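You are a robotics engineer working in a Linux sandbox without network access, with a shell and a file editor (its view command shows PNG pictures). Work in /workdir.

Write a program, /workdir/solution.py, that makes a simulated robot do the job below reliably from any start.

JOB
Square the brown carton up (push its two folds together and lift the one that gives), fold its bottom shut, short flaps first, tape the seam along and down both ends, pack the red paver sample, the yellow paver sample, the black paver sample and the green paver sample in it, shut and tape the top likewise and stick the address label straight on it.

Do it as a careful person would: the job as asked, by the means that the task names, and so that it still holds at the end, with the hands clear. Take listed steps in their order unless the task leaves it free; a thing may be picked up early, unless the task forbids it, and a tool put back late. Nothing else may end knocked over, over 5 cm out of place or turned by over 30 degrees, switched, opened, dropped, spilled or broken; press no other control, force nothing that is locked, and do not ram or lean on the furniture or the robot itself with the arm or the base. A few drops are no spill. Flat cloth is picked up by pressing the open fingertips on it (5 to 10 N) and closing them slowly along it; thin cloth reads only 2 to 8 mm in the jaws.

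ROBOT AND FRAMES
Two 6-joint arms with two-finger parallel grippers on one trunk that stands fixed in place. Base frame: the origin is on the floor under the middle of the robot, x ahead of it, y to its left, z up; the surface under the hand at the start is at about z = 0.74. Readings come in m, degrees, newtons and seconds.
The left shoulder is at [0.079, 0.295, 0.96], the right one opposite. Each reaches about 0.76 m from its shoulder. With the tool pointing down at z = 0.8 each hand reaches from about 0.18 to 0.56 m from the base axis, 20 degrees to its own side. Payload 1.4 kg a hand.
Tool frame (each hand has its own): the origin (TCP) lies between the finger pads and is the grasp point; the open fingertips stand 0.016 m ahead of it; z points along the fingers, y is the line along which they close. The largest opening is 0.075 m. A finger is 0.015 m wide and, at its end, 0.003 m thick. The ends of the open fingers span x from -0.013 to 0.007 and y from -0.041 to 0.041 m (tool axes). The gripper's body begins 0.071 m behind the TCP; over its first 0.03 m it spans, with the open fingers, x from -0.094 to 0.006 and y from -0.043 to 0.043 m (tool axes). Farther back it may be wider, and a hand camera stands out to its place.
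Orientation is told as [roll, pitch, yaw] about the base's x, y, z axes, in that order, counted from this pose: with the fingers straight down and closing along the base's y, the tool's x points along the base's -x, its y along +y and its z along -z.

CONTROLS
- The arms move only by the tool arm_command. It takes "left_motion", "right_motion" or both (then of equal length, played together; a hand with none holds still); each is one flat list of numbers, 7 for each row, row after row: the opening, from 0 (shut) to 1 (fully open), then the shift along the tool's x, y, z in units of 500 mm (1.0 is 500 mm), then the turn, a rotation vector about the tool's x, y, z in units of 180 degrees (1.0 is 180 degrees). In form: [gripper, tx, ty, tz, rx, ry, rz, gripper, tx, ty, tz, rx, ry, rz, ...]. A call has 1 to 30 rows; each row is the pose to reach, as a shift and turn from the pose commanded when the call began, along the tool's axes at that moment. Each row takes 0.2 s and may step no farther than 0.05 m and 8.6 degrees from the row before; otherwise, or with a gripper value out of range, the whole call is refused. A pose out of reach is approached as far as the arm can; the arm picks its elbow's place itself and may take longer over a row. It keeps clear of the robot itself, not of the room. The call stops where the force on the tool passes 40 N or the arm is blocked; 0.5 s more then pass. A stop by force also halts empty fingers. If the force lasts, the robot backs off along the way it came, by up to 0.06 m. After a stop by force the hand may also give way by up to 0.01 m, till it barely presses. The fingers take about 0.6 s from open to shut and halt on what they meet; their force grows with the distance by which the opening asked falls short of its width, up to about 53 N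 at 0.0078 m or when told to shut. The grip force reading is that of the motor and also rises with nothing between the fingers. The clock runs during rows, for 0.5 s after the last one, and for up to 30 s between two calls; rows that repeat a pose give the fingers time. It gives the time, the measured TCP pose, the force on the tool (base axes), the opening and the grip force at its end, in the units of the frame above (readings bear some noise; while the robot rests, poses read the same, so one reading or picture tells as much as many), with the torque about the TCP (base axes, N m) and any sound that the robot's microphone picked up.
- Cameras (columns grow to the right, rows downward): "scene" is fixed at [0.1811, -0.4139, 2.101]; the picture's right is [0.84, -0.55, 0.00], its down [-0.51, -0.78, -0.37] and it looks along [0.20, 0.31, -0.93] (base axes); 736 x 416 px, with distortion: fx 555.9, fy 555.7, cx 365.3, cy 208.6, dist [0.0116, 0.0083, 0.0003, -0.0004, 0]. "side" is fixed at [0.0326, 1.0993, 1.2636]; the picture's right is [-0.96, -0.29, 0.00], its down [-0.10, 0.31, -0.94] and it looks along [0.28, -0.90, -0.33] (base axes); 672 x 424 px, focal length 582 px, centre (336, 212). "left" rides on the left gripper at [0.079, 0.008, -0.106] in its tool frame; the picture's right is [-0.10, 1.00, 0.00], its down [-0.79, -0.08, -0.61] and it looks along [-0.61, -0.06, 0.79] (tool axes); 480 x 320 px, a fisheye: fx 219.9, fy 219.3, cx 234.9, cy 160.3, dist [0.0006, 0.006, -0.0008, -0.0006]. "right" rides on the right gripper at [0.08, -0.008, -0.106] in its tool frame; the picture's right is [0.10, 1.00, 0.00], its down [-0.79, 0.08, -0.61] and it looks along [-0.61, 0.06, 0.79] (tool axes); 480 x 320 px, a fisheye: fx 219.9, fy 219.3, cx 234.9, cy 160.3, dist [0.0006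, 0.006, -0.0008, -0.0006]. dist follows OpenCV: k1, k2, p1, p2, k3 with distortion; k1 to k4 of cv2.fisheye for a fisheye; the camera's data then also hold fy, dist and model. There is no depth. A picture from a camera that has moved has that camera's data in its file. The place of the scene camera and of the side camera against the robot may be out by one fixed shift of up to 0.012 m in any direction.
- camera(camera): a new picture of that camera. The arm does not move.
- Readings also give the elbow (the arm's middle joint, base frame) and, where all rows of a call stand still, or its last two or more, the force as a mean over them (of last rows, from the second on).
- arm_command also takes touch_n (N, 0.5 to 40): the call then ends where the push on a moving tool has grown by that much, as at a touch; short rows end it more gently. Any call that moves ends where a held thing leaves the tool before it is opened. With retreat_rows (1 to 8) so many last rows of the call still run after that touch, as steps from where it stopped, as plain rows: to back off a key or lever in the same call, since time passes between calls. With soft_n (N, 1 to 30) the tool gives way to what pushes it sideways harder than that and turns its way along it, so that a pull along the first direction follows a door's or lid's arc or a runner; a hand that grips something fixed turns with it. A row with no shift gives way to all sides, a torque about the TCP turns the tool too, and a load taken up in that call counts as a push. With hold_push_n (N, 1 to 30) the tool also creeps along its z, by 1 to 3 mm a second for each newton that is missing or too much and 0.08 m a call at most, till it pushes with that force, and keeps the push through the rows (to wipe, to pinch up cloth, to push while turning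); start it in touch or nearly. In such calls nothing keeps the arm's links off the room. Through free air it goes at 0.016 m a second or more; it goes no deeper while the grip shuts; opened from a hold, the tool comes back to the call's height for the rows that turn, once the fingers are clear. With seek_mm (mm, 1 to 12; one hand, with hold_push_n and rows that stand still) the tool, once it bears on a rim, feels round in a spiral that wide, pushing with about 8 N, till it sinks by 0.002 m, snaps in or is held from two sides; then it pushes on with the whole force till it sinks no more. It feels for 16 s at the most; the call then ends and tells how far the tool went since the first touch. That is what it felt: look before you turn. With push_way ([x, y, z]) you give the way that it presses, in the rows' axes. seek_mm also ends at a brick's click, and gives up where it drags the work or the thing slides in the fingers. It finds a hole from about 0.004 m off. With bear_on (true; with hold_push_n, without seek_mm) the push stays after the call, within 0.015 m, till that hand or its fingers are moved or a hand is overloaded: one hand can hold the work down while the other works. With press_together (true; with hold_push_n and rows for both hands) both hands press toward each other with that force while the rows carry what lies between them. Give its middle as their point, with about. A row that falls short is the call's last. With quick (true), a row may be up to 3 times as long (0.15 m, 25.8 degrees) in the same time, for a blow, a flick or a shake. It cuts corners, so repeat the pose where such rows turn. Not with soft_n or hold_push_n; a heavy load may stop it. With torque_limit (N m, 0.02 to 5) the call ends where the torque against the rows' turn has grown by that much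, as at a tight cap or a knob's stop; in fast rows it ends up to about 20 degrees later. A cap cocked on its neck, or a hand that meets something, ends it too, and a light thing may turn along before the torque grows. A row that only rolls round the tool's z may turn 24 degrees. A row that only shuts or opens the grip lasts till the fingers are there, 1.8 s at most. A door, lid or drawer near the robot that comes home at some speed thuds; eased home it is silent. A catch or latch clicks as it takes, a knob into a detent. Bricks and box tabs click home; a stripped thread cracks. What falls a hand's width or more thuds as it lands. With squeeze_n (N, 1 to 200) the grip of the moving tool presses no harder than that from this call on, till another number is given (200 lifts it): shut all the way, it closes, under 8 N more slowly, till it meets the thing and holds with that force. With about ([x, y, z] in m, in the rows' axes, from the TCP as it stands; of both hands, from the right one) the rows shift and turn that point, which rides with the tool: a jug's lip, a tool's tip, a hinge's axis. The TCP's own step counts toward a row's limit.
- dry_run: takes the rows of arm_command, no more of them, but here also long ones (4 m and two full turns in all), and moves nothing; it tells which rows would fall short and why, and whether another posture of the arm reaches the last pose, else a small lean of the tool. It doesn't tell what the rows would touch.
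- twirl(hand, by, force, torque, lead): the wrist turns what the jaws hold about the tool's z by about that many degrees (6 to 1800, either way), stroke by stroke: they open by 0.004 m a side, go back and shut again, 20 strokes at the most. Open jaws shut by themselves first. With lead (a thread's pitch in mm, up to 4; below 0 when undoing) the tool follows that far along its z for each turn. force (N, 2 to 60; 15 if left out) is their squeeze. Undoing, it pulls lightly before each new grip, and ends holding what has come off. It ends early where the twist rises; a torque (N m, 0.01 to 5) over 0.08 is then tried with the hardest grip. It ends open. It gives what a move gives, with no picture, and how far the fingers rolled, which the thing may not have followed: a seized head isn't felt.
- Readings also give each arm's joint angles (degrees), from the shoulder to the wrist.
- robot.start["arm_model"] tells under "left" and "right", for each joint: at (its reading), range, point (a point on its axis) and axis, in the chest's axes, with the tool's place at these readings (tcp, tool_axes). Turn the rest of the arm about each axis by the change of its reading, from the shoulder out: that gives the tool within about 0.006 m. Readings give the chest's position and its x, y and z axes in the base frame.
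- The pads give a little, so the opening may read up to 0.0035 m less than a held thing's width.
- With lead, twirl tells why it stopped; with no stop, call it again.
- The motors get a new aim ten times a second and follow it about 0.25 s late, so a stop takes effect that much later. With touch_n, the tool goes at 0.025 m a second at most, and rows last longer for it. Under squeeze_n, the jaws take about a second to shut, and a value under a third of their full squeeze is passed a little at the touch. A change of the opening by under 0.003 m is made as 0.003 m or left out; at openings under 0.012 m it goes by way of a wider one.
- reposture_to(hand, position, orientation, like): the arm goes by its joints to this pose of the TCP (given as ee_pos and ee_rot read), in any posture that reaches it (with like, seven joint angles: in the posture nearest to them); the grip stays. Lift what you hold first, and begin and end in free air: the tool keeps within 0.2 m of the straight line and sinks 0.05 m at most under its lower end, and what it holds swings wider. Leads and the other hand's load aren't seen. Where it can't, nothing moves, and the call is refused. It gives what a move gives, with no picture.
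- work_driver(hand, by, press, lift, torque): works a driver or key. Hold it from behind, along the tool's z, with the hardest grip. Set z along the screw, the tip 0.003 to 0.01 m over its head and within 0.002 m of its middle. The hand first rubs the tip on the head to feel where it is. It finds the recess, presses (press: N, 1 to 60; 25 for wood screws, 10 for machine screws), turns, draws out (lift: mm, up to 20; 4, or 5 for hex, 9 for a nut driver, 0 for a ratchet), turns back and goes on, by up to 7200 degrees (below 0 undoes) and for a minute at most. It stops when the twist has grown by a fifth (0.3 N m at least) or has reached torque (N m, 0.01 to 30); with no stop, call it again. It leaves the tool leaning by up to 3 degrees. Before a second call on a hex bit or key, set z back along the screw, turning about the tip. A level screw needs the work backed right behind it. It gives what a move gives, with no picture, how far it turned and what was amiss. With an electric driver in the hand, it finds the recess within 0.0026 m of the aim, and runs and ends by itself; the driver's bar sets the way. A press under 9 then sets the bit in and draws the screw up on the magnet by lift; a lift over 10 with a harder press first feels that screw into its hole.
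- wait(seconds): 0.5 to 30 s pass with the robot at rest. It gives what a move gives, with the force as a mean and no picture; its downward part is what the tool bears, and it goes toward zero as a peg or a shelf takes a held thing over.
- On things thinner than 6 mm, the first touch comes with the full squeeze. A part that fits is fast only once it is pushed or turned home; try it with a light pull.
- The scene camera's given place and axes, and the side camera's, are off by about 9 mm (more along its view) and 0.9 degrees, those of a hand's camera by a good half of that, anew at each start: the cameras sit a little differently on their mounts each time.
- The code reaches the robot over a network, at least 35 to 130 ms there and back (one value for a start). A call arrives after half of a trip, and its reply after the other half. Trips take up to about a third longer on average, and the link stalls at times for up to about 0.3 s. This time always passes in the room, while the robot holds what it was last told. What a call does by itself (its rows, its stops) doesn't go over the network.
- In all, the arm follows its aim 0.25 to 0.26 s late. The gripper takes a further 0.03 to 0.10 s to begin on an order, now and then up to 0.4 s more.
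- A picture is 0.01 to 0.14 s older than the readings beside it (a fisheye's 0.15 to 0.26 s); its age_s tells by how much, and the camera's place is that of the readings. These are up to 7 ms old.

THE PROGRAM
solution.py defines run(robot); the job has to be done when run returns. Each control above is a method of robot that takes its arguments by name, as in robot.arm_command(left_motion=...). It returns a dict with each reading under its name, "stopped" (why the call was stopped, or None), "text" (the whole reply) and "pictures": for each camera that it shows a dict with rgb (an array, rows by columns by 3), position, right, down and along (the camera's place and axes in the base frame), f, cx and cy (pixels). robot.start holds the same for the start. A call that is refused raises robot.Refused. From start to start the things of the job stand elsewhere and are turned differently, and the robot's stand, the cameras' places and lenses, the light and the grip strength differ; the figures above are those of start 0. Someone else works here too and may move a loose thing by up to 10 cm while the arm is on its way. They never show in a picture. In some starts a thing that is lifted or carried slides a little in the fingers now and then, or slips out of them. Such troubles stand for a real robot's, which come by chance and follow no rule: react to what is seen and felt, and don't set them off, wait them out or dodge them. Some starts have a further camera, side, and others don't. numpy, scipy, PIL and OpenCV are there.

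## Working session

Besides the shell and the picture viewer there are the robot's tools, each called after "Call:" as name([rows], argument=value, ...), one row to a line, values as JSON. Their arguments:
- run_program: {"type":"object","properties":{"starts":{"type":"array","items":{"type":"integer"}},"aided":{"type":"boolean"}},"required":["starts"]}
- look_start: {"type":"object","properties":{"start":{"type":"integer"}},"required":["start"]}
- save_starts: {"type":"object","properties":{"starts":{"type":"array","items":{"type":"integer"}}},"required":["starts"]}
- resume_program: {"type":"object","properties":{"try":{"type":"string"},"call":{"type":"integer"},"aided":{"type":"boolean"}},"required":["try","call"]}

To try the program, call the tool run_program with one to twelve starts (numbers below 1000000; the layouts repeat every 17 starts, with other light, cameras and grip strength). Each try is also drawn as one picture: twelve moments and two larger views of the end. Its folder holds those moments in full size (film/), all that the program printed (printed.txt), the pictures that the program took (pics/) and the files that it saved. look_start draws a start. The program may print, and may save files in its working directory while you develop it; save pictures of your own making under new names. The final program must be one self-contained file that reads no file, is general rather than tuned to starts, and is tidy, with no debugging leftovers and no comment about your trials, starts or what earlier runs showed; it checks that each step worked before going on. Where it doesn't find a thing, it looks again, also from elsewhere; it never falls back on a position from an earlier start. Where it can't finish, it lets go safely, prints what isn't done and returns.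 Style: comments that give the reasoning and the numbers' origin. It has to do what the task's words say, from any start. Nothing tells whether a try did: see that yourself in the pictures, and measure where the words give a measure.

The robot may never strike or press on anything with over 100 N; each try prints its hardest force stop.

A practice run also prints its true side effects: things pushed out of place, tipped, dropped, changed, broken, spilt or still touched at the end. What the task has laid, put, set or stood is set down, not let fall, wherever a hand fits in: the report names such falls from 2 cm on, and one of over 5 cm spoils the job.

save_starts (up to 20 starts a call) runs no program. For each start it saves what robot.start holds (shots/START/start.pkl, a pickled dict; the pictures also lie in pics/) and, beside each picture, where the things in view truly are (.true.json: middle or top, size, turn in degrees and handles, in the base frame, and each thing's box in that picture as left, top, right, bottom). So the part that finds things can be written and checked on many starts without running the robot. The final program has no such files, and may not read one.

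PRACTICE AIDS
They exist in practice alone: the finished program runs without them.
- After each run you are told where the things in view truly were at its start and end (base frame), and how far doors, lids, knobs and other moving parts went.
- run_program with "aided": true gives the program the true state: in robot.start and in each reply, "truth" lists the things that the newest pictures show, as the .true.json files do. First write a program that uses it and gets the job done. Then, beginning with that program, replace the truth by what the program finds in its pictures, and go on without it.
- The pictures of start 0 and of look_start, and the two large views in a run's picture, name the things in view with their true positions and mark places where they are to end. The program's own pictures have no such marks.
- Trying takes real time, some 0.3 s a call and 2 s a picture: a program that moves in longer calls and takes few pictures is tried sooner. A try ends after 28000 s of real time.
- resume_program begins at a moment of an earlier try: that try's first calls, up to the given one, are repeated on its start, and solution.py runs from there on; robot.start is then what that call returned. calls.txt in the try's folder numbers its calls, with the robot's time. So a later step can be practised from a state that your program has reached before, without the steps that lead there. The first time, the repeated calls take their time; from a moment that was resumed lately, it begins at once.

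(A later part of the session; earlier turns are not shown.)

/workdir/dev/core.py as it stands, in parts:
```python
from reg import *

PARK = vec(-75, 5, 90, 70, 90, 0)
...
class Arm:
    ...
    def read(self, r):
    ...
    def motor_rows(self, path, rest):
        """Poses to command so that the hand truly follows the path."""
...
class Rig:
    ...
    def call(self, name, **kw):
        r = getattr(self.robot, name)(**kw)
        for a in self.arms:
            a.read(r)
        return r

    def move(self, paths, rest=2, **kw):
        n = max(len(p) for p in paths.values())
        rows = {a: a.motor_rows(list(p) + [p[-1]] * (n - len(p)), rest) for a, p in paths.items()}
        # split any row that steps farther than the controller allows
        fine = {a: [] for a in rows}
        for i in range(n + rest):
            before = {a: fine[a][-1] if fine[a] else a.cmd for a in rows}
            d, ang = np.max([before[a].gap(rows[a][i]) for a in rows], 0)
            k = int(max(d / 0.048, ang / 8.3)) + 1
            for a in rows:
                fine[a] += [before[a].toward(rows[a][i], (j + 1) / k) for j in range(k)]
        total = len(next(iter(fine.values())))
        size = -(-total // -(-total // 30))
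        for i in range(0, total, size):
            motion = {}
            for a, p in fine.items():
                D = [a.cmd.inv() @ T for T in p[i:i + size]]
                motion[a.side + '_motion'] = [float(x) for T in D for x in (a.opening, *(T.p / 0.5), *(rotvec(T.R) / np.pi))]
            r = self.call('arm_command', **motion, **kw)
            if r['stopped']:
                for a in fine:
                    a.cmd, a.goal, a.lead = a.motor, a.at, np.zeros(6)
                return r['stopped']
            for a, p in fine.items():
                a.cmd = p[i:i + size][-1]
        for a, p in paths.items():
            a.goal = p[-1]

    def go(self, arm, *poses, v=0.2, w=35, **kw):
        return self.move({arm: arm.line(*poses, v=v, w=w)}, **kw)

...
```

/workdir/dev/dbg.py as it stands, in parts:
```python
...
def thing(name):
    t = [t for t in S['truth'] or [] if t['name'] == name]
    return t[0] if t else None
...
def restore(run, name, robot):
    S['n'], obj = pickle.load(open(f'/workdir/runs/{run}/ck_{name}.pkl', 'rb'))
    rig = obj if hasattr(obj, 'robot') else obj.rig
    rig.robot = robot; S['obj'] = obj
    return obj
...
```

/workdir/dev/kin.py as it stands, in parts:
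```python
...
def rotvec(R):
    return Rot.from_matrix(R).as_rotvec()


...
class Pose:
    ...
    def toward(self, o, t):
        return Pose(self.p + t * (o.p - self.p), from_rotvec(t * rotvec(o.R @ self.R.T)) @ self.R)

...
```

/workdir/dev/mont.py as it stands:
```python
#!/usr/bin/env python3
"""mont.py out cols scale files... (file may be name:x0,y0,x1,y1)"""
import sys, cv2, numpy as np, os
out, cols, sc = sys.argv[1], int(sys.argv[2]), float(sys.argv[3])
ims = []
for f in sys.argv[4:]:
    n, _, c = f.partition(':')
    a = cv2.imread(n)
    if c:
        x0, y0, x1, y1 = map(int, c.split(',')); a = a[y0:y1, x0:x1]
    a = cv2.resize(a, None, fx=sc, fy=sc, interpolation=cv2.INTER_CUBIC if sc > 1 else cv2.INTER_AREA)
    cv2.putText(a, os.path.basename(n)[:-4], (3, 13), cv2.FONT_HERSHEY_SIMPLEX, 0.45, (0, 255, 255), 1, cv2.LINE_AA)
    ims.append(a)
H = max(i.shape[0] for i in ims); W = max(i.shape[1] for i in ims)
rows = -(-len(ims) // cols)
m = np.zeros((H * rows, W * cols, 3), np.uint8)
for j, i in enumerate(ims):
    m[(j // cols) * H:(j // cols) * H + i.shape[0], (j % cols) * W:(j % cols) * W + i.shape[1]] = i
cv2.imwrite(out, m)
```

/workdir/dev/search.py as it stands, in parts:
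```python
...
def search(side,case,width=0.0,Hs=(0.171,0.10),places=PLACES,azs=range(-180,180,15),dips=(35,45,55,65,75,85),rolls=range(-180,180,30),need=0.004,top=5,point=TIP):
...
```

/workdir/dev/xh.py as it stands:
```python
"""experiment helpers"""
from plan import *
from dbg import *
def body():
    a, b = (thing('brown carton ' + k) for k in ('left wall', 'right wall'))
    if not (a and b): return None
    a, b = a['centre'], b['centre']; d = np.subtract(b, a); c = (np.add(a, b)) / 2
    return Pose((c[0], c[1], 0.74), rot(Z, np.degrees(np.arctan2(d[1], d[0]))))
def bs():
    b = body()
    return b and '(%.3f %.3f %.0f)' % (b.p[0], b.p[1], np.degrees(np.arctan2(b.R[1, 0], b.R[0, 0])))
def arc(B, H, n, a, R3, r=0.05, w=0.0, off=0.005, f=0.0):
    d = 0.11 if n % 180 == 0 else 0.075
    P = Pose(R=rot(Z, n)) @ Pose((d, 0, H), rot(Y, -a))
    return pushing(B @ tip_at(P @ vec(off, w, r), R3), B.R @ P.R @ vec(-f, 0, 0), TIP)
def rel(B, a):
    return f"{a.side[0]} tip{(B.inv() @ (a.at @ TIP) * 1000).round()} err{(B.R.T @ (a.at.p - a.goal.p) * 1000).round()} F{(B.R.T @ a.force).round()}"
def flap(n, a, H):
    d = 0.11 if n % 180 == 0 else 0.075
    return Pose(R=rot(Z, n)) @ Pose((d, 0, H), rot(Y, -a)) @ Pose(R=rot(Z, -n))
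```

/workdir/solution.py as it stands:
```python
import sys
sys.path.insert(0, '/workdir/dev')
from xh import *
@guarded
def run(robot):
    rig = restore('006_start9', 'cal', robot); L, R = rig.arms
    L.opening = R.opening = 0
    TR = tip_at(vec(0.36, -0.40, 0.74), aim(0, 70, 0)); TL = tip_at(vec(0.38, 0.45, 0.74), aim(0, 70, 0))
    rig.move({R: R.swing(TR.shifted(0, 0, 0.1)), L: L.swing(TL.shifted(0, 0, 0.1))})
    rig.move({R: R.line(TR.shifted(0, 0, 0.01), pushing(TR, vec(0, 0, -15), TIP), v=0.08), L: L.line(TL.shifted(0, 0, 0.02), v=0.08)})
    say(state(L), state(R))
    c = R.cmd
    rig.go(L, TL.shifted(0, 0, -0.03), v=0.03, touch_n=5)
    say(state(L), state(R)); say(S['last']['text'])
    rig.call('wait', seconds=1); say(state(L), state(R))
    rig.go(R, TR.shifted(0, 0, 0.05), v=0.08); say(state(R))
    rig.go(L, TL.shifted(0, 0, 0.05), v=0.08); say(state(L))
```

Call:
resume_program(try="006_start9", call=32)

```text
start 9: the program ran to its end; ended at 62 s after 6 calls; force stops 0; side effects: none; picture: runs/039_start9/film.png
truly, at the start (base frame, m): brown carton middle [0.41, -0.025, 0.742], turned -90.0 degrees; paver sample middle [0.312, 0.151, 0.757], turned -53.0 degrees; brown carton inside top [0.368, -0.025, 0.818], turned -90.0 degrees; paver sample middle [0.493, 0.338, 0.757], turned -121.0 degrees; paver sample middle [0.422, 0.204, 0.757], turned -15.0 degrees; paver sample middle [0.299, 0.344, 0.757], turned 126.0 degrees; address label middle [0.53, 0.22, 0.815], turned -90.0 degrees; brown carton left bottom flap middle [0.328, 0.01, 0.748], turned to 0.0 degrees (shut 90.0, open 0.0); brown carton front bottom flap middle [0.324, -0.025, 0.742], turned to 0.0 degrees (shut 90.0, open 0.0); brown carton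 back bottom flap middle [0.324, -0.175, 0.751], turned to 0.0 degrees (shut 90.0, open 0.0); brown carton left wall middle [0.41, 0.01, 0.748], turned to 2.0 degrees (shut 90.0, open 0.0); brown carton back wall middle [0.41, -0.175, 0.751], turned to 178.0 degrees (shut 90.0, open 0.0); brown carton left top flap middle [0.492, 0.01, 0.748], turned to 0.0 degrees (shut 90.0, open 0.0); brown carton front top flap middle [0.496, -0.025, 0.742], turned to 0.0 degrees (shut 90.0, open 0.0); label feeder middle [0.556, 0.22, 0.777], turned -90.0 degrees; brown carton back top flap middle [0.496, -0.175, 0.751], turned to 0.0 degrees (shut 90.0, open 0.0)
truly, at the end (base frame, m): brown carton middle [0.41, -0.025, 0.742], turned -90.0 degrees; paver sample middle [0.312, 0.151, 0.757], turned -53.0 degrees; brown carton inside top [0.368, -0.025, 0.818], turned -90.0 degrees; paver sample middle [0.493, 0.338, 0.757], turned -121.0 degrees; paver sample middle [0.422, 0.204, 0.757], turned -15.0 degrees; paver sample middle [0.299, 0.344, 0.757], turned 126.0 degrees; address label middle [0.53, 0.22, 0.815], turned -90.0 degrees; red tape gun middle [0.434, -0.426, 0.769], turned 10.0 degrees; brown carton right bottom flap middle [0.328, -0.21, 0.744], turned to -0.0 degrees (shut 90.0, open 0.0); brown carton right wall middle [0.41, -0.21, 0.744], turned to 2.0 degrees (shut 90.0, open 0.0); brown carton back bottom flap middle [0.324, -0.175, 0.751], turned to 0.0 degrees (shut 90.0, open 0.0); brown carton back wall middle [0.41, -0.175, 0.751], turned to 178.0 degrees (shut 90.0, open 0.0); brown carton right top flap middle [0.493, -0.21, 0.744], turned to -0.0 degrees (shut 90.0, open 0.0); brown carton back top flap middle [0.496, -0.175, 0.751], turned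 to 0.0 degrees (shut 90.0, open 0.0); label feeder middle [0.556, 0.22, 0.777], turned -90.0 degrees; brown carton front bottom flap middle [0.324, -0.025, 0.742], turned to 0.0 degrees (shut 90.0, open 0.0)
truly, parts that move: brown carton left bottom flap turns from 90 (shut) to 0 (open) degrees: 0 at the start, 0 to 0 on the way, 0 at the end; brown carton front bottom flap turns from 90 (shut) to 0 (open) degrees: 0 at the start, 0 to 0 on the way, 0 at the end; brown carton back bottom flap turns from 90 (shut) to 0 (open) degrees: 0 at the start, 0 to 0 on the way, 0 at the end; brown carton left wall turns from 90 (shut) to 0 (open) degrees: 2 at the start, 2 to 2 on the way, 2 at the end; brown carton back wall turns from 90 (shut) to 0 (open) degrees: 178 at the start, 178 to 178 on the way, 178 at the end; brown carton left top flap turns from 90 (shut) to 0 (open) degrees: 0 at the start, 0 to 0 on the way, 0 at the end; brown carton front top flap turns from 90 (shut) to 0 (open) degrees: 0 at the start, 0 to 0 on the way, 0 at the end; brown carton back top flap turns from 90 (shut) to 0 (open) degrees: 0 at the start, 0 to 0 on the way, 0 at the end
```

```bash
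cd /workdir; d=$(ls -d runs/*|tail -1); cat $d/log.txt | cut -c1-260 | grep -v -e joint -e elbow -e chest
```

```text
[34|54] l at(0.3748 0.4495 0.7733 | -0.1 -20.7 -0.5) err[ 2.4 -0.5  1.1] 0.9d F[-1. -2.  0.] w0.0 r at(0.3429 -0.3967 0.7537 | 0.8 -18.2 -0.1) err[-9.5  3.3  1.5] 2.0d F[-4.  2. 22.] w0.0
[35|56] ODD arm_command ["stopped: stopped in row 6 (left hand): the force on the tool changed by as much as was asked; the commanded pose now lies on the row's line, as far along as the tool got"]
[35|56] l at(0.3749 0.4494 0.7552 | -0.2 -20.6 -0.5) err[0. 0. 0.] 0.0d F[-0. -1.  2.] w0.0 r at(0.3444 -0.3965 0.7551 | 0.9 -18.5 -0.0) err[-8.   3.5  3. ] 1.8d F[-1. -0.  3.] w0.0
[35|56] time_s: 56.2
left_ee_pos: [0.3682, 0.4454, 0.7544]
left_ee_rot: [-1.4, -18.5, 1.1]
left_ft_force: [-0.5, -1.0, 1.9]
left_ft_torque: [0.1, -0.04, 0.0]
left_grip_width: 0.0
left_grasp_force: 39.8
right_ee_pos: [0.3361, -0.3948, 0.7559]
right_ee_rot: [1.0, -17.6, 0.1]
right_ft_force: [-0.9, -0.3, 3.4]
right_ft_torque: [-0.01, -0.05, 0.02]
right_grip_width: 0.0
right_grasp_force: 38.1
stopped in row 6 (left hand): the force on the tool changed by as much as was asked; the commanded pose now lies on the row's line, as far along as the tool got
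[36|58] l at(0.3749 0.4494 0.7553 | -0.2 -20.6 -0.5) err[-0.1  0.   0. ] 0.0d F[-0. -1.  1.] w0.0 r at(0.3444 -0.3965 0.7552 | 0.9 -18.5 -0.0) err[-8.   3.5  3. ] 1.8d F[ 0. -0.  2.] w0.0
[37|60] r at(0.3746 -0.4076 0.8285 | -2.0 -26.0 1.0) err[22.2 -7.6 26.4] 6.3d F[ 2. -0.  1.] w0.0
[38|62] l at(0.3709 0.4501 0.7999 | -0.1 -19.4 0.6) err[-1.4  0.1 -2.2] 0.8d F[ 2.  0. -1.] w0.0
[38|62] end real 133
```

```bash
cd /workdir; python - <<'E'
s = open('dev/core.py').read()
a = s.index("    def move(self, paths"); b = s.index("    def go(self")
s = s[:a] + '''    def send(self, rows, **kw):
        """Play motor poses, 30 rows a call; the reason if the robot stopped them."""
        while True:
            fine = {a: [a.cmd] for a in rows}
            for row in zip(*rows.values()):
                d, ang = np.max([p[-1].gap(T) for p, T in zip(fine.values(), row)], 0)
                k = int(max(d / 0.048, ang / 8.3)) + 1
                for p, T in zip(fine.values(), row):
                    p += [p[-1].toward(T, j / k) for j in range(1, k + 1)]
            total = len(p) - 1
            size = -(-total // -(-total // 30))
            motion = {}
            for a, p in fine.items():
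                D = [a.cmd.inv() @ T for T in p[1:size + 1]]
                motion[a.side + '_motion'] = [float(x) for T in D for x in (a.opening, *(T.p / 0.5), *(rotvec(T.R) / np.pi))]
            stop = self.call('arm_command', **motion, **kw)['stopped']
            if not stop:
                for a, p in fine.items():
                    a.cmd = p[size]
                if size == total:
                    return None
                rows = {a: p[size + 1:] for a, p in fine.items()}
                continue
            # Any stop sets the commands of both hands to where the hands are.
            row = re.search(r'row (\\d+)', stop)
            row = min(int(row.group(1)), size) if row else size
            idle = {a: a.cmd for a in self.arms if a not in rows}
            for a in self.arms:
                a.cmd = a.motor
            if 'left the tool' in stop:     # a flap leaves the fingers often; grips are checked by their width
                rows = {a: p[row:] for a, p in fine.items()}
                rows.update({a: [T] * (total + 1 - row) for a, T in idle.items()})
                continue
            for a, p in fine.items():
                if "row's line" in stop:
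                    line = [S.toward(T, t) for S, T in zip(p, p[1:row + 1]) for t in np.linspace(0, 1, 11)]
                    a.cmd = min(line, key=lambda T: np.linalg.norm(T.p - a.motor.p))
                a.goal, a.lead = a.at, np.zeros(6)
            for a, T in idle.items():
                if "row's line" in stop and T.gap(a.cmd)[0] > 0.008:
                    self.send({a: [T] * 2})
                else:
                    a.goal = a.at
            return stop

    def move(self, paths, rest=2, **kw):
        n = max(len(p) for p in paths.values())
        stop = self.send({a: a.motor_rows(list(p) + [p[-1]] * (n - len(p)), rest) for a, p in paths.items()}, **kw)
        if not stop:
            for a, p in paths.items():
                a.goal = p[-1]
        return stop

''' + s[b:]
s = s.replace("from reg import *\n", "import re\nfrom reg import *\n", 1)
open('dev/core.py', 'w').write(s)
E
cp runs/038_start9/solution.py solution.py
```

```text
(no output)
```

Call:
resume_program(try="037_start9", call=178, aided=true)

```text
start 9: the program ran to its end; ended at 279 s after 10 calls; force stops 0; side effects: sample carton front bottom is still touched; picture: runs/040_start9/film.png
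truly, at the start (base frame, m): brown carton middle [0.41, -0.025, 0.742], turned -90.0 degrees; paver sample middle [0.312, 0.151, 0.757], turned -53.0 degrees; brown carton inside top [0.368, -0.025, 0.818], turned -90.0 degrees; paver sample middle [0.493, 0.338, 0.757], turned -121.0 degrees; paver sample middle [0.422, 0.204, 0.757], turned -15.0 degrees; paver sample middle [0.299, 0.344, 0.757], turned 126.0 degrees; address label middle [0.53, 0.22, 0.815], turned -90.0 degrees; brown carton left bottom flap middle [0.328, 0.01, 0.748], turned to 0.0 degrees (shut 90.0, open 0.0); brown carton front bottom flap middle [0.324, -0.025, 0.742], turned to 0.0 degrees (shut 90.0, open 0.0); brown carton back bottom flap middle [0.324, -0.175, 0.751], turned to 0.0 degrees (shut 90.0, open 0.0); brown carton left wall middle [0.41, 0.01, 0.748], turned to 2.0 degrees (shut 90.0, open 0.0); brown carton back wall middle [0.41, -0.175, 0.751], turned to 178.0 degrees (shut 90.0, open 0.0); brown carton left top flap middle [0.492, 0.01, 0.748], turned to 0.0 degrees (shut 90.0, open 0.0); brown carton front top flap middle [0.496, -0.025, 0.742], turned to 0.0 degrees (shut 90.0, open 0.0); label feeder middle [0.556, 0.22, 0.777], turned -90.0 degrees; brown carton back top flap middle [0.496, -0.175, 0.751], turned to 0.0 degrees (shut 90.0, open 0.0)
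truly, at the end (base frame, m): brown carton middle [0.32, -0.083, 0.864], turned -55.0 degrees; paver sample middle [0.312, 0.151, 0.757], turned -53.0 degrees; brown carton inside top [0.383, -0.04, 0.906], turned -55.0 degrees; paver sample middle [0.493, 0.338, 0.757], turned -121.0 degrees; paver sample middle [0.422, 0.204, 0.757], turned -15.0 degrees; paver sample middle [0.299, 0.344, 0.757], turned 126.0 degrees; address label middle [0.53, 0.22, 0.815], turned -90.0 degrees; brown carton front bottom flap middle [0.35, -0.063, 0.925], turned to 69.9 degrees (shut 90.0, open 0.0); brown carton right bottom flap middle [0.428, -0.103, 0.91], turned to 87.5 degrees (shut 90.0, open 0.0); brown carton left bottom flap middle [0.342, 0.017, 0.907], turned to 91.3 degrees (shut 90.0, open 0.0); brown carton left wall middle [0.322, 0.05, 0.864], turned to 87.4 degrees (shut 90.0, open 0.0); brown carton right wall middle [0.449, -0.135, 0.864], turned to 87.4 degrees (shut 90.0, open 0.0); brown carton back bottom flap middle [0.454, 0.001, 0.95], turned to -7.2 degrees (shut 90.0, open 0.0); brown carton back wall middle [0.45, -0.002, 0.864], turned to 92.6 degrees (shut 90.0, open 0.0); brown carton front top flap middle [0.319, -0.084, 0.778], turned to -0.8 degrees (shut 90.0, open 0.0); brown carton right top flap middle [0.448, -0.135, 0.781], turned to -0.0 degrees (shut 90.0, open 0.0)
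truly, parts that move: brown carton left bottom flap turns from 90 (shut) to 0 (open) degrees: 0 at the start, 0 to 108.7 on the way, 91.3 at the end; brown carton front bottom flap turns from 90 (shut) to 0 (open) degrees: 0 at the start, 0 to 69.9 on the way, 69.9 at the end; brown carton back bottom flap turns from 90 (shut) to 0 (open) degrees: 0 at the start, -7.2 to 0 on the way, -7.2 at the end; brown carton left wall turns from 90 (shut) to 0 (open) degrees: 2 at the start, 2 to 87.4 on the way, 87.4 at the end; brown carton back wall turns from 90 (shut) to 0 (open) degrees: 178 at the start, 92.6 to 178 on the way, 92.6 at the end; brown carton left top flap turns from 90 (shut) to 0 (open) degrees: 0 at the start, 0 to 0 on the way, 0 at the end; brown carton front top flap turns from 90 (shut) to 0 (open) degrees: 0 at the start, -1.1 to 0.4 on the way, -0.8 at the end; brown carton back top flap turns from 90 (shut) to 0 (open) degrees: 0 at the start, 0 to 0 on the way, 0 at the end
```

```bash
cd /workdir; d=$(ls -d runs/*|tail -1); cat $d/log.txt | cut -c1-220; rm v/a.png; python dev/mont.py v/a.png 4 0.8 $d/p*_left.png $(ls $d/p*_right.png 2>/dev/null)
```

```text
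[179|270] ODD arm_command ['stopped: stopped in row 4 (left hand): the held thing left the tool; the commanded pose is now the measured one']
[181|271] press l tip[-68. -66. 168.] err[ 6. 10. -0.] F[ 1. -2.  4.] r tip[ 41. -36. 207.] err[ 1. -2.  3.] F[ 0. -4.  6.] bw=93 lw=87 rw=87 fbf=44 lbf=108 rbf=84 Kbf=-7 ltf=0 ftf=0 (0.384 -0.044 -55)
[184|274] up l tip[-76. -60. 179.] err[-2. -1. -4.] F[-0.  1. -1.] r tip[ 40. -37. 206.] err[ 0. -3.  2.] F[-0. -3.  6.] bw=93 lw=87 rw=87 fbf=43 lbf=106 rbf=84 Kbf=-7 ltf=0 ftf=-0 (0.385 -0.043 -55)
[186|277] out l tip[-129.  -16.  219.] err[-0.  1. -3.] F[ 0.  1. -1.] r tip[ 40. -37. 206.] err[ 0. -3.  2.] F[ 0. -3.  6.] bw=93 lw=87 rw=87 fbf=43 rbf=84 lbf=105 Kbf=-7 ftf=-0 ltf=0 (0.385 -0.043 -55)
[188|279] n90 l tip[-129.  -16.  219.] err[-0.  0. -3.] F[-1. -0. -1.] r tip[ 40. -25. 189.] err[ 0.  8. 10.] F[ 1. -1. 10.] bw=93 lw=87 rw=87 fbf=70 rbf=88 lbf=91 Kbf=-7 ftf=-1 rtf=-0 (0.386 -0.043 -56)
[188|279] checkpoint near call 188 real 38
[188|279] end real 38
```

View /workdir/v/a.png

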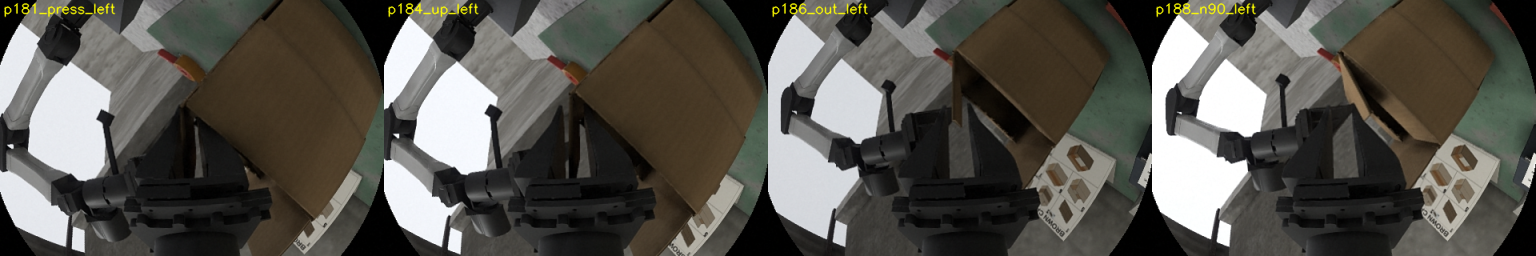

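```bash
cd /workdir; python - <<'E'
s = open('solution.py').read()
s = s.replace("restore('037_start9', 'over'", "restore('040_start9', 'near'")
a = s.index("    rig.go(R, N(0.025"); b = s.index("    if thing(")
s = s[:a] + "    rig.go(R, N(-0.002, 12, -0.03), v=0.04); see('n90')\n" + s[b:]
s = s.replace("B = Pose((0.379, -0.046, 0.74), rot(Z, -57))", "B = Pose((0.384, -0.042, 0.74), rot(Z, -56))").replace("(-0.06, 0.004, r)", "(-0.06, 0, r)")
open('solution.py', 'w').write(s)
E
```

```text
(no output)
```

Call:
resume_program(try="040_start9", call=188, aided=true)

```text
start 9: the program ran to its end; ended at 306 s after 19 calls; force stops 0; side effects: sample carton back bottom is still touched; sample carton front bottom is still touched; picture: runs/041_start9/film.png
truly, at the start (base frame, m): brown carton middle [0.41, -0.025, 0.742], turned -90.0 degrees; paver sample middle [0.312, 0.151, 0.757], turned -53.0 degrees; brown carton inside top [0.368, -0.025, 0.818], turned -90.0 degrees; paver sample middle [0.493, 0.338, 0.757], turned -121.0 degrees; paver sample middle [0.422, 0.204, 0.757], turned -15.0 degrees; paver sample middle [0.299, 0.344, 0.757], turned 126.0 degrees; address label middle [0.53, 0.22, 0.815], turned -90.0 degrees; brown carton left bottom flap middle [0.328, 0.01, 0.748], turned to 0.0 degrees (shut 90.0, open 0.0); brown carton front bottom flap middle [0.324, -0.025, 0.742], turned to 0.0 degrees (shut 90.0, open 0.0); brown carton back bottom flap middle [0.324, -0.175, 0.751], turned to 0.0 degrees (shut 90.0, open 0.0); brown carton left wall middle [0.41, 0.01, 0.748], turned to 2.0 degrees (shut 90.0, open 0.0); brown carton back wall middle [0.41, -0.175, 0.751], turned to 178.0 degrees (shut 90.0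, open 0.0); brown carton left top flap middle [0.492, 0.01, 0.748], turned to 0.0 degrees (shut 90.0, open 0.0); brown carton front top flap middle [0.496, -0.025, 0.742], turned to 0.0 degrees (shut 90.0, open 0.0); label feeder middle [0.556, 0.22, 0.777], turned -90.0 degrees; brown carton back top flap middle [0.496, -0.175, 0.751], turned to 0.0 degrees (shut 90.0, open 0.0)
truly, at the end (base frame, m): brown carton middle [0.305, -0.094, 0.863], turned -56.0 degrees; paver sample middle [0.312, 0.151, 0.757], turned -53.0 degrees; brown carton inside top [0.368, -0.05, 0.905], turned -56.0 degrees; paver sample middle [0.493, 0.338, 0.757], turned -121.0 degrees; paver sample middle [0.422, 0.204, 0.757], turned -15.0 degrees; paver sample middle [0.299, 0.344, 0.757], turned 126.0 degrees; address label middle [0.53, 0.22, 0.815], turned -90.0 degrees; brown carton left bottom flap middle [0.327, 0.007, 0.908], turned to 89.6 degrees (shut 90.0, open 0.0); brown carton back bottom flap middle [0.41, -0.03, 0.934], turned to 53.3 degrees (shut 90.0, open 0.0); brown carton left wall middle [0.307, 0.04, 0.863], turned to 87.6 degrees (shut 90.0, open 0.0); brown carton front bottom flap middle [0.336, -0.072, 0.913], turned to 87.7 degrees (shut 90.0, open 0.0); brown carton back wall middle [0.435, -0.012, 0.864], turned to 92.4 degrees (shut 90.0, open 0.0); brown carton right bottom flap middle [0.413, -0.113, 0.908], turned to 89.5 degrees (shut 90.0, open 0.0); brown carton left top flap middle [0.308, 0.04, 0.781], turned to 0.0 degrees (shut 90.0, open 0.0); brown carton right wall middle [0.433, -0.145, 0.863], turned to 87.6 degrees (shut 90.0, open 0.0); brown carton back top flap middle [0.439, -0.01, 0.778], turned to -5.1 degrees (shut 90.0, open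 0.0)
truly, parts that move: brown carton left bottom flap turns from 90 (shut) to 0 (open) degrees: 0 at the start, 0 to 108.7 on the way, 89.6 at the end; brown carton front bottom flap turns from 90 (shut) to 0 (open) degrees: 0 at the start, 0 to 90.3 on the way, 87.7 at the end; brown carton back bottom flap turns from 90 (shut) to 0 (open) degrees: 0 at the start, -7.2 to 76.9 on the way, 53.3 at the end; brown carton left wall turns from 90 (shut) to 0 (open) degrees: 2 at the start, 2 to 87.6 on the way, 87.6 at the end; brown carton back wall turns from 90 (shut) to 0 (open) degrees: 178 at the start, 92.4 to 178 on the way, 92.4 at the end; brown carton left top flap turns from 90 (shut) to 0 (open) degrees: 0 at the start, 0 to 0 on the way, 0 at the end; brown carton front top flap turns from 90 (shut) to 0 (open) degrees: 0 at the start, -1.1 to 1.1 on the way, 1.1 at the end; brown carton back top flap turns from 90 (shut) to 0 (open) degrees: 0 at the start, -5.1 to 0 on the way, -5.1 at the end
```

```bash
cd /workdir; d=$(ls -d runs/*|tail -1); cat $d/log.txt | cut -c1-220; rm v/a.png; python dev/mont.py v/a.png 4 0.8 $d/p*_left.png $(ls $d/p*_right.png 2>/dev/null) $d/p*_scene.png:200,60,680,380
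```

```text
[190|280] n90 l tip[-129.  -21.  219.] err[-0.  0. -3.] F[ 1.  1. -0.] r tip[ 40. -31. 175.] err[-0. -1. -2.] F[-0. -2. 11.] bw=93 lw=87 rw=87 fbf=90 rbf=90 lbf=90 Kbf=-7 ftf=-0 rtf=-0 (0.385 -0.043 -55)
[192|286] l at(0.4133 0.0535 0.9597 | 1.0 -39.3 -56.4) err[ 0.7  3.8 -1.3] 1.1d F[-2.  1. -0.] w2.6
[194|290] f50 l tip[-52.  47. 196.] err[-3.  4. -1.] F[-1.  2.  3.] r tip[ 40. -33. 176.] err[ 0. -3. -1.] F[ 0. -3. 12.] bw=92 lw=88 rw=88 fbf=90 lbf=90 rbf=90 Kbf=50 ftf=1 rtf=-0 (0.383 -0.044 -56)
[196|293] f70 l tip[-51.  40. 184.] err[-2.  4. -1.] F[1. 1. 4.] r tip[ 40. -33. 176.] err[ 0. -3. -1.] F[ 1. -1. 12.] bw=92 lw=88 rw=88 lbf=90 fbf=90 rbf=90 Kbf=70 ltf=0 ftf=1 (0.383 -0.044 -56)
[200|298] frel l tip[-47.  13. 252.] err[ 1. -1.  0.] F[1. 0. 0.] r tip[ 40. -33. 176.] err[ 0. -3. -1.] F[ 0. -2. 12.] bw=93 lw=87 rw=87 fbf=90 rbf=90 lbf=90 Kbf=34 ftf=1 rtf=-0 (0.383 -0.044 -56)
[200|298] checkpoint both call 200 real 107
[203|304] shut l tip[-56.  19. 179.] err[ 4. 18.  4.] F[-1.  1. 10.] r tip[ 40. -33. 175.] err[ 0. -3. -1.] F[ 0. -1. 13.] bw=93 lw=87 rw=87 lbf=90 fbf=90 rbf=90 Kbf=77 ltf=0 ftf=1 (0.383 -0.044 -56)
[205|306] alone l tip[-57.  20. 178.] err[ 2. 19.  3.] F[ 0.  2. 12.] r tip[ 42. -78. 241.] err[-2. -2. -1.] F[-2. -1. -1.] bw=92 lw=88 rw=88 lbf=90 Kbf=53 fbf=88 rbf=90 ltf=0 Ktf=-5 (0.370 -0.052 -56)
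[207|306] checkpoint shut call 207 real 138
[207|306] end real 138[ WARN:0@0.034] global loadsave.cpp:275 findDecoder imread_('runs/041_start9/p*_scene.png'): can't open/read file: check file path/integrity
Traceback (most recent call last):
  File "/workdir/dev/mont.py", line 10, in <module>
    x0, y0, x1, y1 = map(int, c.split(',')); a = a[y0:y1, x0:x1]
                                                 ~^^^^^^^^^^^^^^
TypeError: 'NoneType' object is not subscriptable
```

View /workdir/v/a.png

```text
The path /workdir/v/a.png does not exist. Please provide a valid path.
```

```bash
cd /workdir; python - <<'E'
s = open('dev/mont.py').read()
s = s.replace("for f in sys.argv[4:]:\n", "import glob\nfor f in [g + ':' + a.partition(':')[2] for a in sys.argv[4:] for g in sorted(glob.glob(a.partition(':')[0]))]:\n")
open('dev/mont.py', 'w').write(s)
E
cat dev/an_tape2.py dev/an_tape.py; cat runs/015_start9/solution.py | head -60; ls runs/010_start9 runs/009* runs/008*; d=runs/041_start9; python dev/mont.py v/a.png 4 0.8 "$d/p*_left.png" "$d/p*_right.png" "$d/p*_scene.png:200,60,680,380"
```

```text
from an_tape import *
ths=(80,95,110,125,140,155)
for kind,beta in (('B',0),('B',20),('B',35),('B',-20),('A',0),('A',30)):
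    print(kind,beta,ths)
    for xc in (0.40,0.44,0.48):
        print(xc,' | '.join(' '.join('%3d'%min(K.margin(G@grip(kind,beta)) for top in (0.911,0.836) for G in path((xc,yc),th,top)) for th in ths) for yc in (-0.06,-0.12,-0.18,-0.24)))
for th in (95,125,140):
  for top in (0.911,0.836):
    print(th,top)
    for G in list(path((0.43,-0.12),th,top))[1:7:1]: T=G@grip('B',20); print('  ',T,K.inverse(T).round(0))
import sys; sys.path.insert(0,'/workdir/dev')
from kin import *
K=Kinematics('right')
def grip(kind,beta):
    R=DOWN if kind=='A' else rot(Z,180)@DOWN
    x=(-0.2 if beta>=15 else -0.21) if kind=='A' else -0.178
    return Pose((x,0.033,-0.004), rot(Y,-beta)@R)
def path(c,th,top):
    u=rot(Z,th)@X; R0=np.column_stack([-Z,-u,np.cross(-Z,-u)]); ax=np.cross(Z,u)
    for s,h,lean in ((-0.15,-0.05,8),(-0.122,-0.05,8),(-0.122,0.012,8),(0,0.03,15),(0.122,0.012,25),(0.122,-0.07,50),(0.122,-0.07,25),(0.16,-0.07,20)):
        yield Pose(vec(*c,top+h)+u*s, rot(ax,lean)@R0)
if __name__=='__main__':
  for kind,beta in (('A',0),('A',20),('A',35),('B',0),('B',20),('B',-20)):
    print(kind,beta,'th 140..200')
    for xc in (0.36,0.40,0.44,0.48):
        print(xc,' | '.join(' '.join('%3d'%min(K.margin(G@grip(kind,beta)) for top in (0.911,0.836) for G in path((xc,yc),th,top)) for th in (140,155,170,185,200)) for yc in (0,-0.06,-0.12,-0.18)))
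import sys
sys.path.insert(0, '/workdir/dev')
from shape import *
from dbg import *
@guarded
def run(robot):
    rig = restore('011_start9', 'slid', robot); L, R = rig.arms
    psi = -90; F = Pose((0.405, -0.09, 0.74), rot(Z, psi)); u = F.R[:, 0]
    blocks = truth_blocks(pickle.load(open('/workdir/runs/011_start9/p044_slid_scene.pk', 'rb'))[1])
    F0 = Pose((0.416, -0.096, 0.74), rot(Z, -76)); H = Pose((0.085, 0, 0.012 + 0.015), rot(Z, 90) @ DOWN)
    rig.go(R, F0 @ H, v=0.08); say(state(R)); rig.go(R, pushing(F0 @ H, -8 * Z, TIP)); say(state(R)); rig.go(R, pushing(F @ H, -8 * Z, TIP), v=0.06, w=15); say(state(R)); rig.go(R, F @ H, (F @ H).shifted(0, 0, 0.1), v=0.08)
    snap(rig, 'slid', 'scene'); t = thing('brown carton inside'); t['centre'] = t['top'] + rot(Z, t['yaw']) @ Y * 0.042; say(t); checkpoint('slid', rig)
    psi = t['yaw']; F = Pose((*t['centre'][:2], 0.74), rot(Z, psi)); u = F.R[:, 0]
    RL, RR = aim(psi, 52, -90), aim(psi + 180, 55, 90)
    L.opening = R.opening = 0
    l = lambda s, h, f=0: pushing(tip_at(F @ vec(-0.11 + s, 0, h), RL), f * u - (3 + 0.1 * f if f else 0) * Z, TIP)
    r = lambda s, h, f=0: pushing(tip_at(F @ vec(0.26 + s, 0, h), RR), -f * u, TIP)
    say(clear(L, l(-0.025, 0.002), blocks), clear(R, r(0.02, 0.002), blocks))
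    rig.move({L: L.swing(l(-0.025, 0.12)), R: R.swing(r(0.02, 0.06))})
    rig.move({L: L.line(l(-0.025, 0.002), v=0.1), R: R.line(r(0.025, 0.006), v=0.1)}); say(state(L), state(R))
    tip = lambda a: (F.inv() @ (a.at @ TIP) * 1000).round(1)
    for dip, h in ((90, 0.003), (55, 0.006), (55, 0.009), (75, 0.003)):
        RR = aim(psi + 180, dip, 90)
        rig.go(R, r(0.015, h)); rig.trim(R); R.bias *= 0
        rig.move({L: L.line(l(-0.004, 0.002), l(-0.004, 0.002, 4), v=0.04), R: R.line(r(0.004, h), r(0.004, h, 4), v=0.04)}); say('h', dip, h, tip(L), tip(R), L.force, R.force)
        for f, up in ((8, 0.015), (14, 0.015), (20, 0.015), (26, 0.015)):
            rig.move({L: L.line(l(-0.004, 0.002, f), v=0.04), R: R.line(r(0.004, h + up, f), v=0.04)})
            snap(rig, 'pop', 'right'); say(f, up, tip(L), tip(R), L.force, R.force, round(L.at.gap(L.goal)[1], 1), round(R.at.gap(R.goal)[1], 1), wall())
            if wall()[0] > 4 or tip(R)[0] - tip(L)[0] < 350: break
        rig.move({L: L.line(l(-0.004, 0.002, 1), l(-0.015, 0.002), v=0.04), R: R.line(r(0.004, h, 1), r(0.015, h), v=0.04)})
        snap(rig, 'pop', 'right'); say('rest', wall())
runs/008_start9:
calls.txt
film
film.png
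gunpics.pkl
log.txt
p034_gun_right.pk
p034_gun_right.png
p036_gun_right.pk
p036_gun_right.png
p038_gun_right.pk
p038_gun_right.png
p040_gun_right.pk
p040_gun_right.png
p042_gun_right.pk
p042_gun_right.png
p044_gun_right.pk
p044_gun_right.png
p046_gun_right.pk
p046_gun_right.png
pics
printed.txt
solution.py
trace.txt

runs/009_start9:
calls.txt
film
film.png
log.txt
p041_liftA_scene.pk
p041_liftA_scene.png
p042_liftA_right.pk
p042_liftA_right.png
p048_down_scene.pk
p048_down_scene.png
pics
printed.txt
solution.py
trace.txt

runs/010_start9:
calls.txt
ck_gun.pkl
ck_gun2.pkl
film
film.png
log.txt
p046_up_scene.pk
p046_up_scene.png
p047_up_side.pk
p047_up_side.png
p048_up_right.pk
p048_up_right.png
p051_close_left.pk
p051_close_left.png
p053_close_left.pk
p053_close_left.png
p055_close_left.pk
p055_close_left.png
pics
printed.txt
solution.py
trace.txt
```

View /workdir/v/a.png

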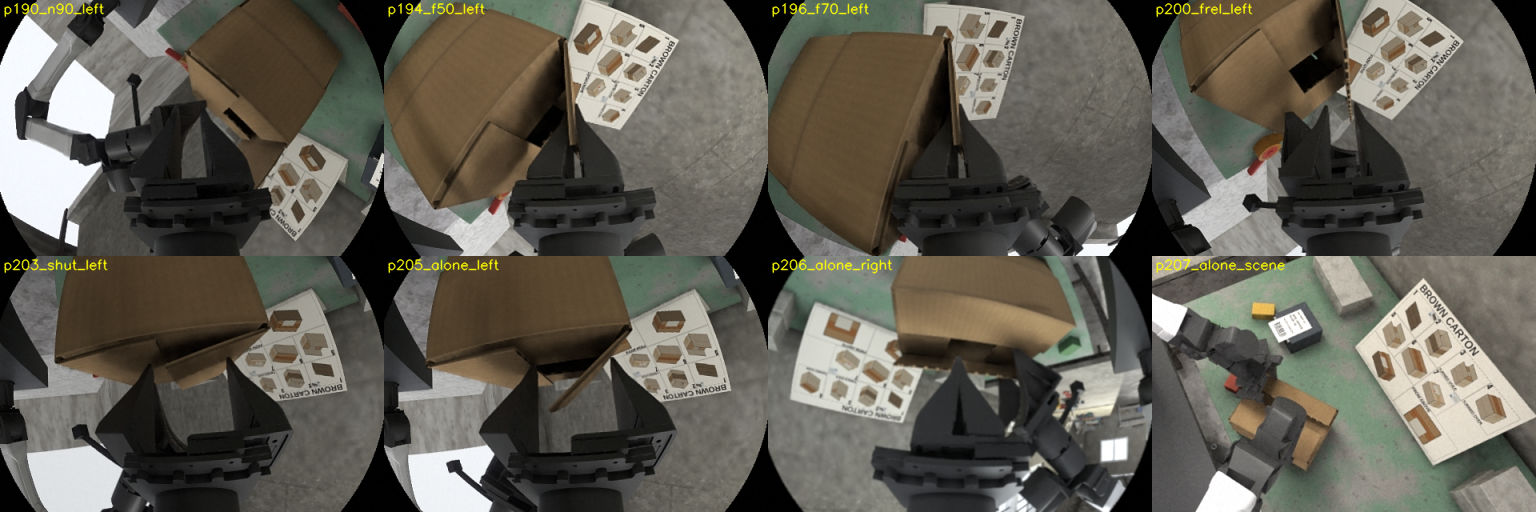

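```bash
cd /workdir; cat runs/010_start9/solution.py | head -50; d=runs/010_start9; python dev/mont.py v/a.png 3 1.0 "$d/p*_close_left.png" "$d/p*_up_right.png" "$d/p*_up_side.png:100,50,580,370" "runs/008_start9/p038_gun_right.png"
```

```text
import sys
sys.path.insert(0, '/workdir/dev')
from core import *
from dbg import *
def gs(): 
    t = thing('red tape gun'); return t and (t['centre'], t['yaw'], t['tilt'], t['handles'])
@guarded
def run(robot):
    rig = restore('006_start9', 'cal', robot); L, R = rig.arms
    G = Pose((0.434, -0.426, 0.769), rot(Z, 10)).along(0.150, -0.053, 0)
    A = Pose((-0.21, 0.033, -0.004), DOWN); B = Pose((-0.178, 0.033, -0.004), rot(Z, 180) @ DOWN)
    R.opening = 0.7
    rig.jump(R, (G @ A).shifted(0, 0, 0.1)); rig.go(R, G @ A, v=0.1); say(state(R))
    rig.grip(R, 0, rows=5); R.load = (0.4, A.inv() @ vec(-0.12, 0.045, 0))
    rig.go(R, (G @ A).shifted(0, 0, 0.02), v=0.05); say(state(R), *torques(R))
    G2 = G.turned(Z, 45, G @ vec(-0.105, 0.06, 0)).shifted(-0.03, -0.04, 0)
    rig.go(R, (G2 @ A).shifted(0, 0, 0.02), v=0.1); say(state(R), *torques(R))
    rig.go(R, G2 @ A, v=0.05); say(state(R)); G2 = R.at @ A.inv(); G2 = Pose((*G2.p[:2], 0.769), rot(Z, np.degrees(np.arctan2(G2.R[1, 0], G2.R[0, 0]))))
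    R.load = (0, 0 * Z); rig.grip(R, 0.7)
    rig.go(R, R.goal.shifted(0, 0, 0.08))
    rig.jump(R, (G2 @ B).shifted(0, 0, 0.08), ); rig.go(R, G2 @ B, v=0.1); rig.trim(R); say(state(R)); R.bias *= 0
    rig.grip(R, 0, rows=5); say(state(R), R.squeeze); R.load = (0.4, B.inv() @ vec(-0.12, 0.045, 0))
    rig.go(R, (G2 @ B).shifted(0, 0, 0.1), v=0.08); say(state(R), *torques(R))
    U = Pose((0.41, -0.2, 0.86), np.column_stack([-Z, -Y, -X]))
    rig.go(R, (G2 @ B).shifted(0, 0, 0.1).turned(Z, 20), (U @ B).shifted(0, -0.1, 0.03), U @ B); say(state(R), *torques(R)); snap(rig, 'up', 'scene', 'side', 'right'); say(gs(), R.at @ B.inv() @ vec(-0.15, 0.053, 0))
    checkpoint('gun', rig)
    pics = []
    for eye in ((0.0, 0.2, 0.06), (-0.1, 0.17, 0.03), (0.12, 0.16, 0.05)):
        T = cam_pose(L, U.p + eye, U.p, lambda T: T.p[2] > 0.80 and T.p[1] > -0.13)
        if T: rig.jump(L, T); pics += snap(rig, 'close', 'left')
    checkpoint('gun2', rig)
```

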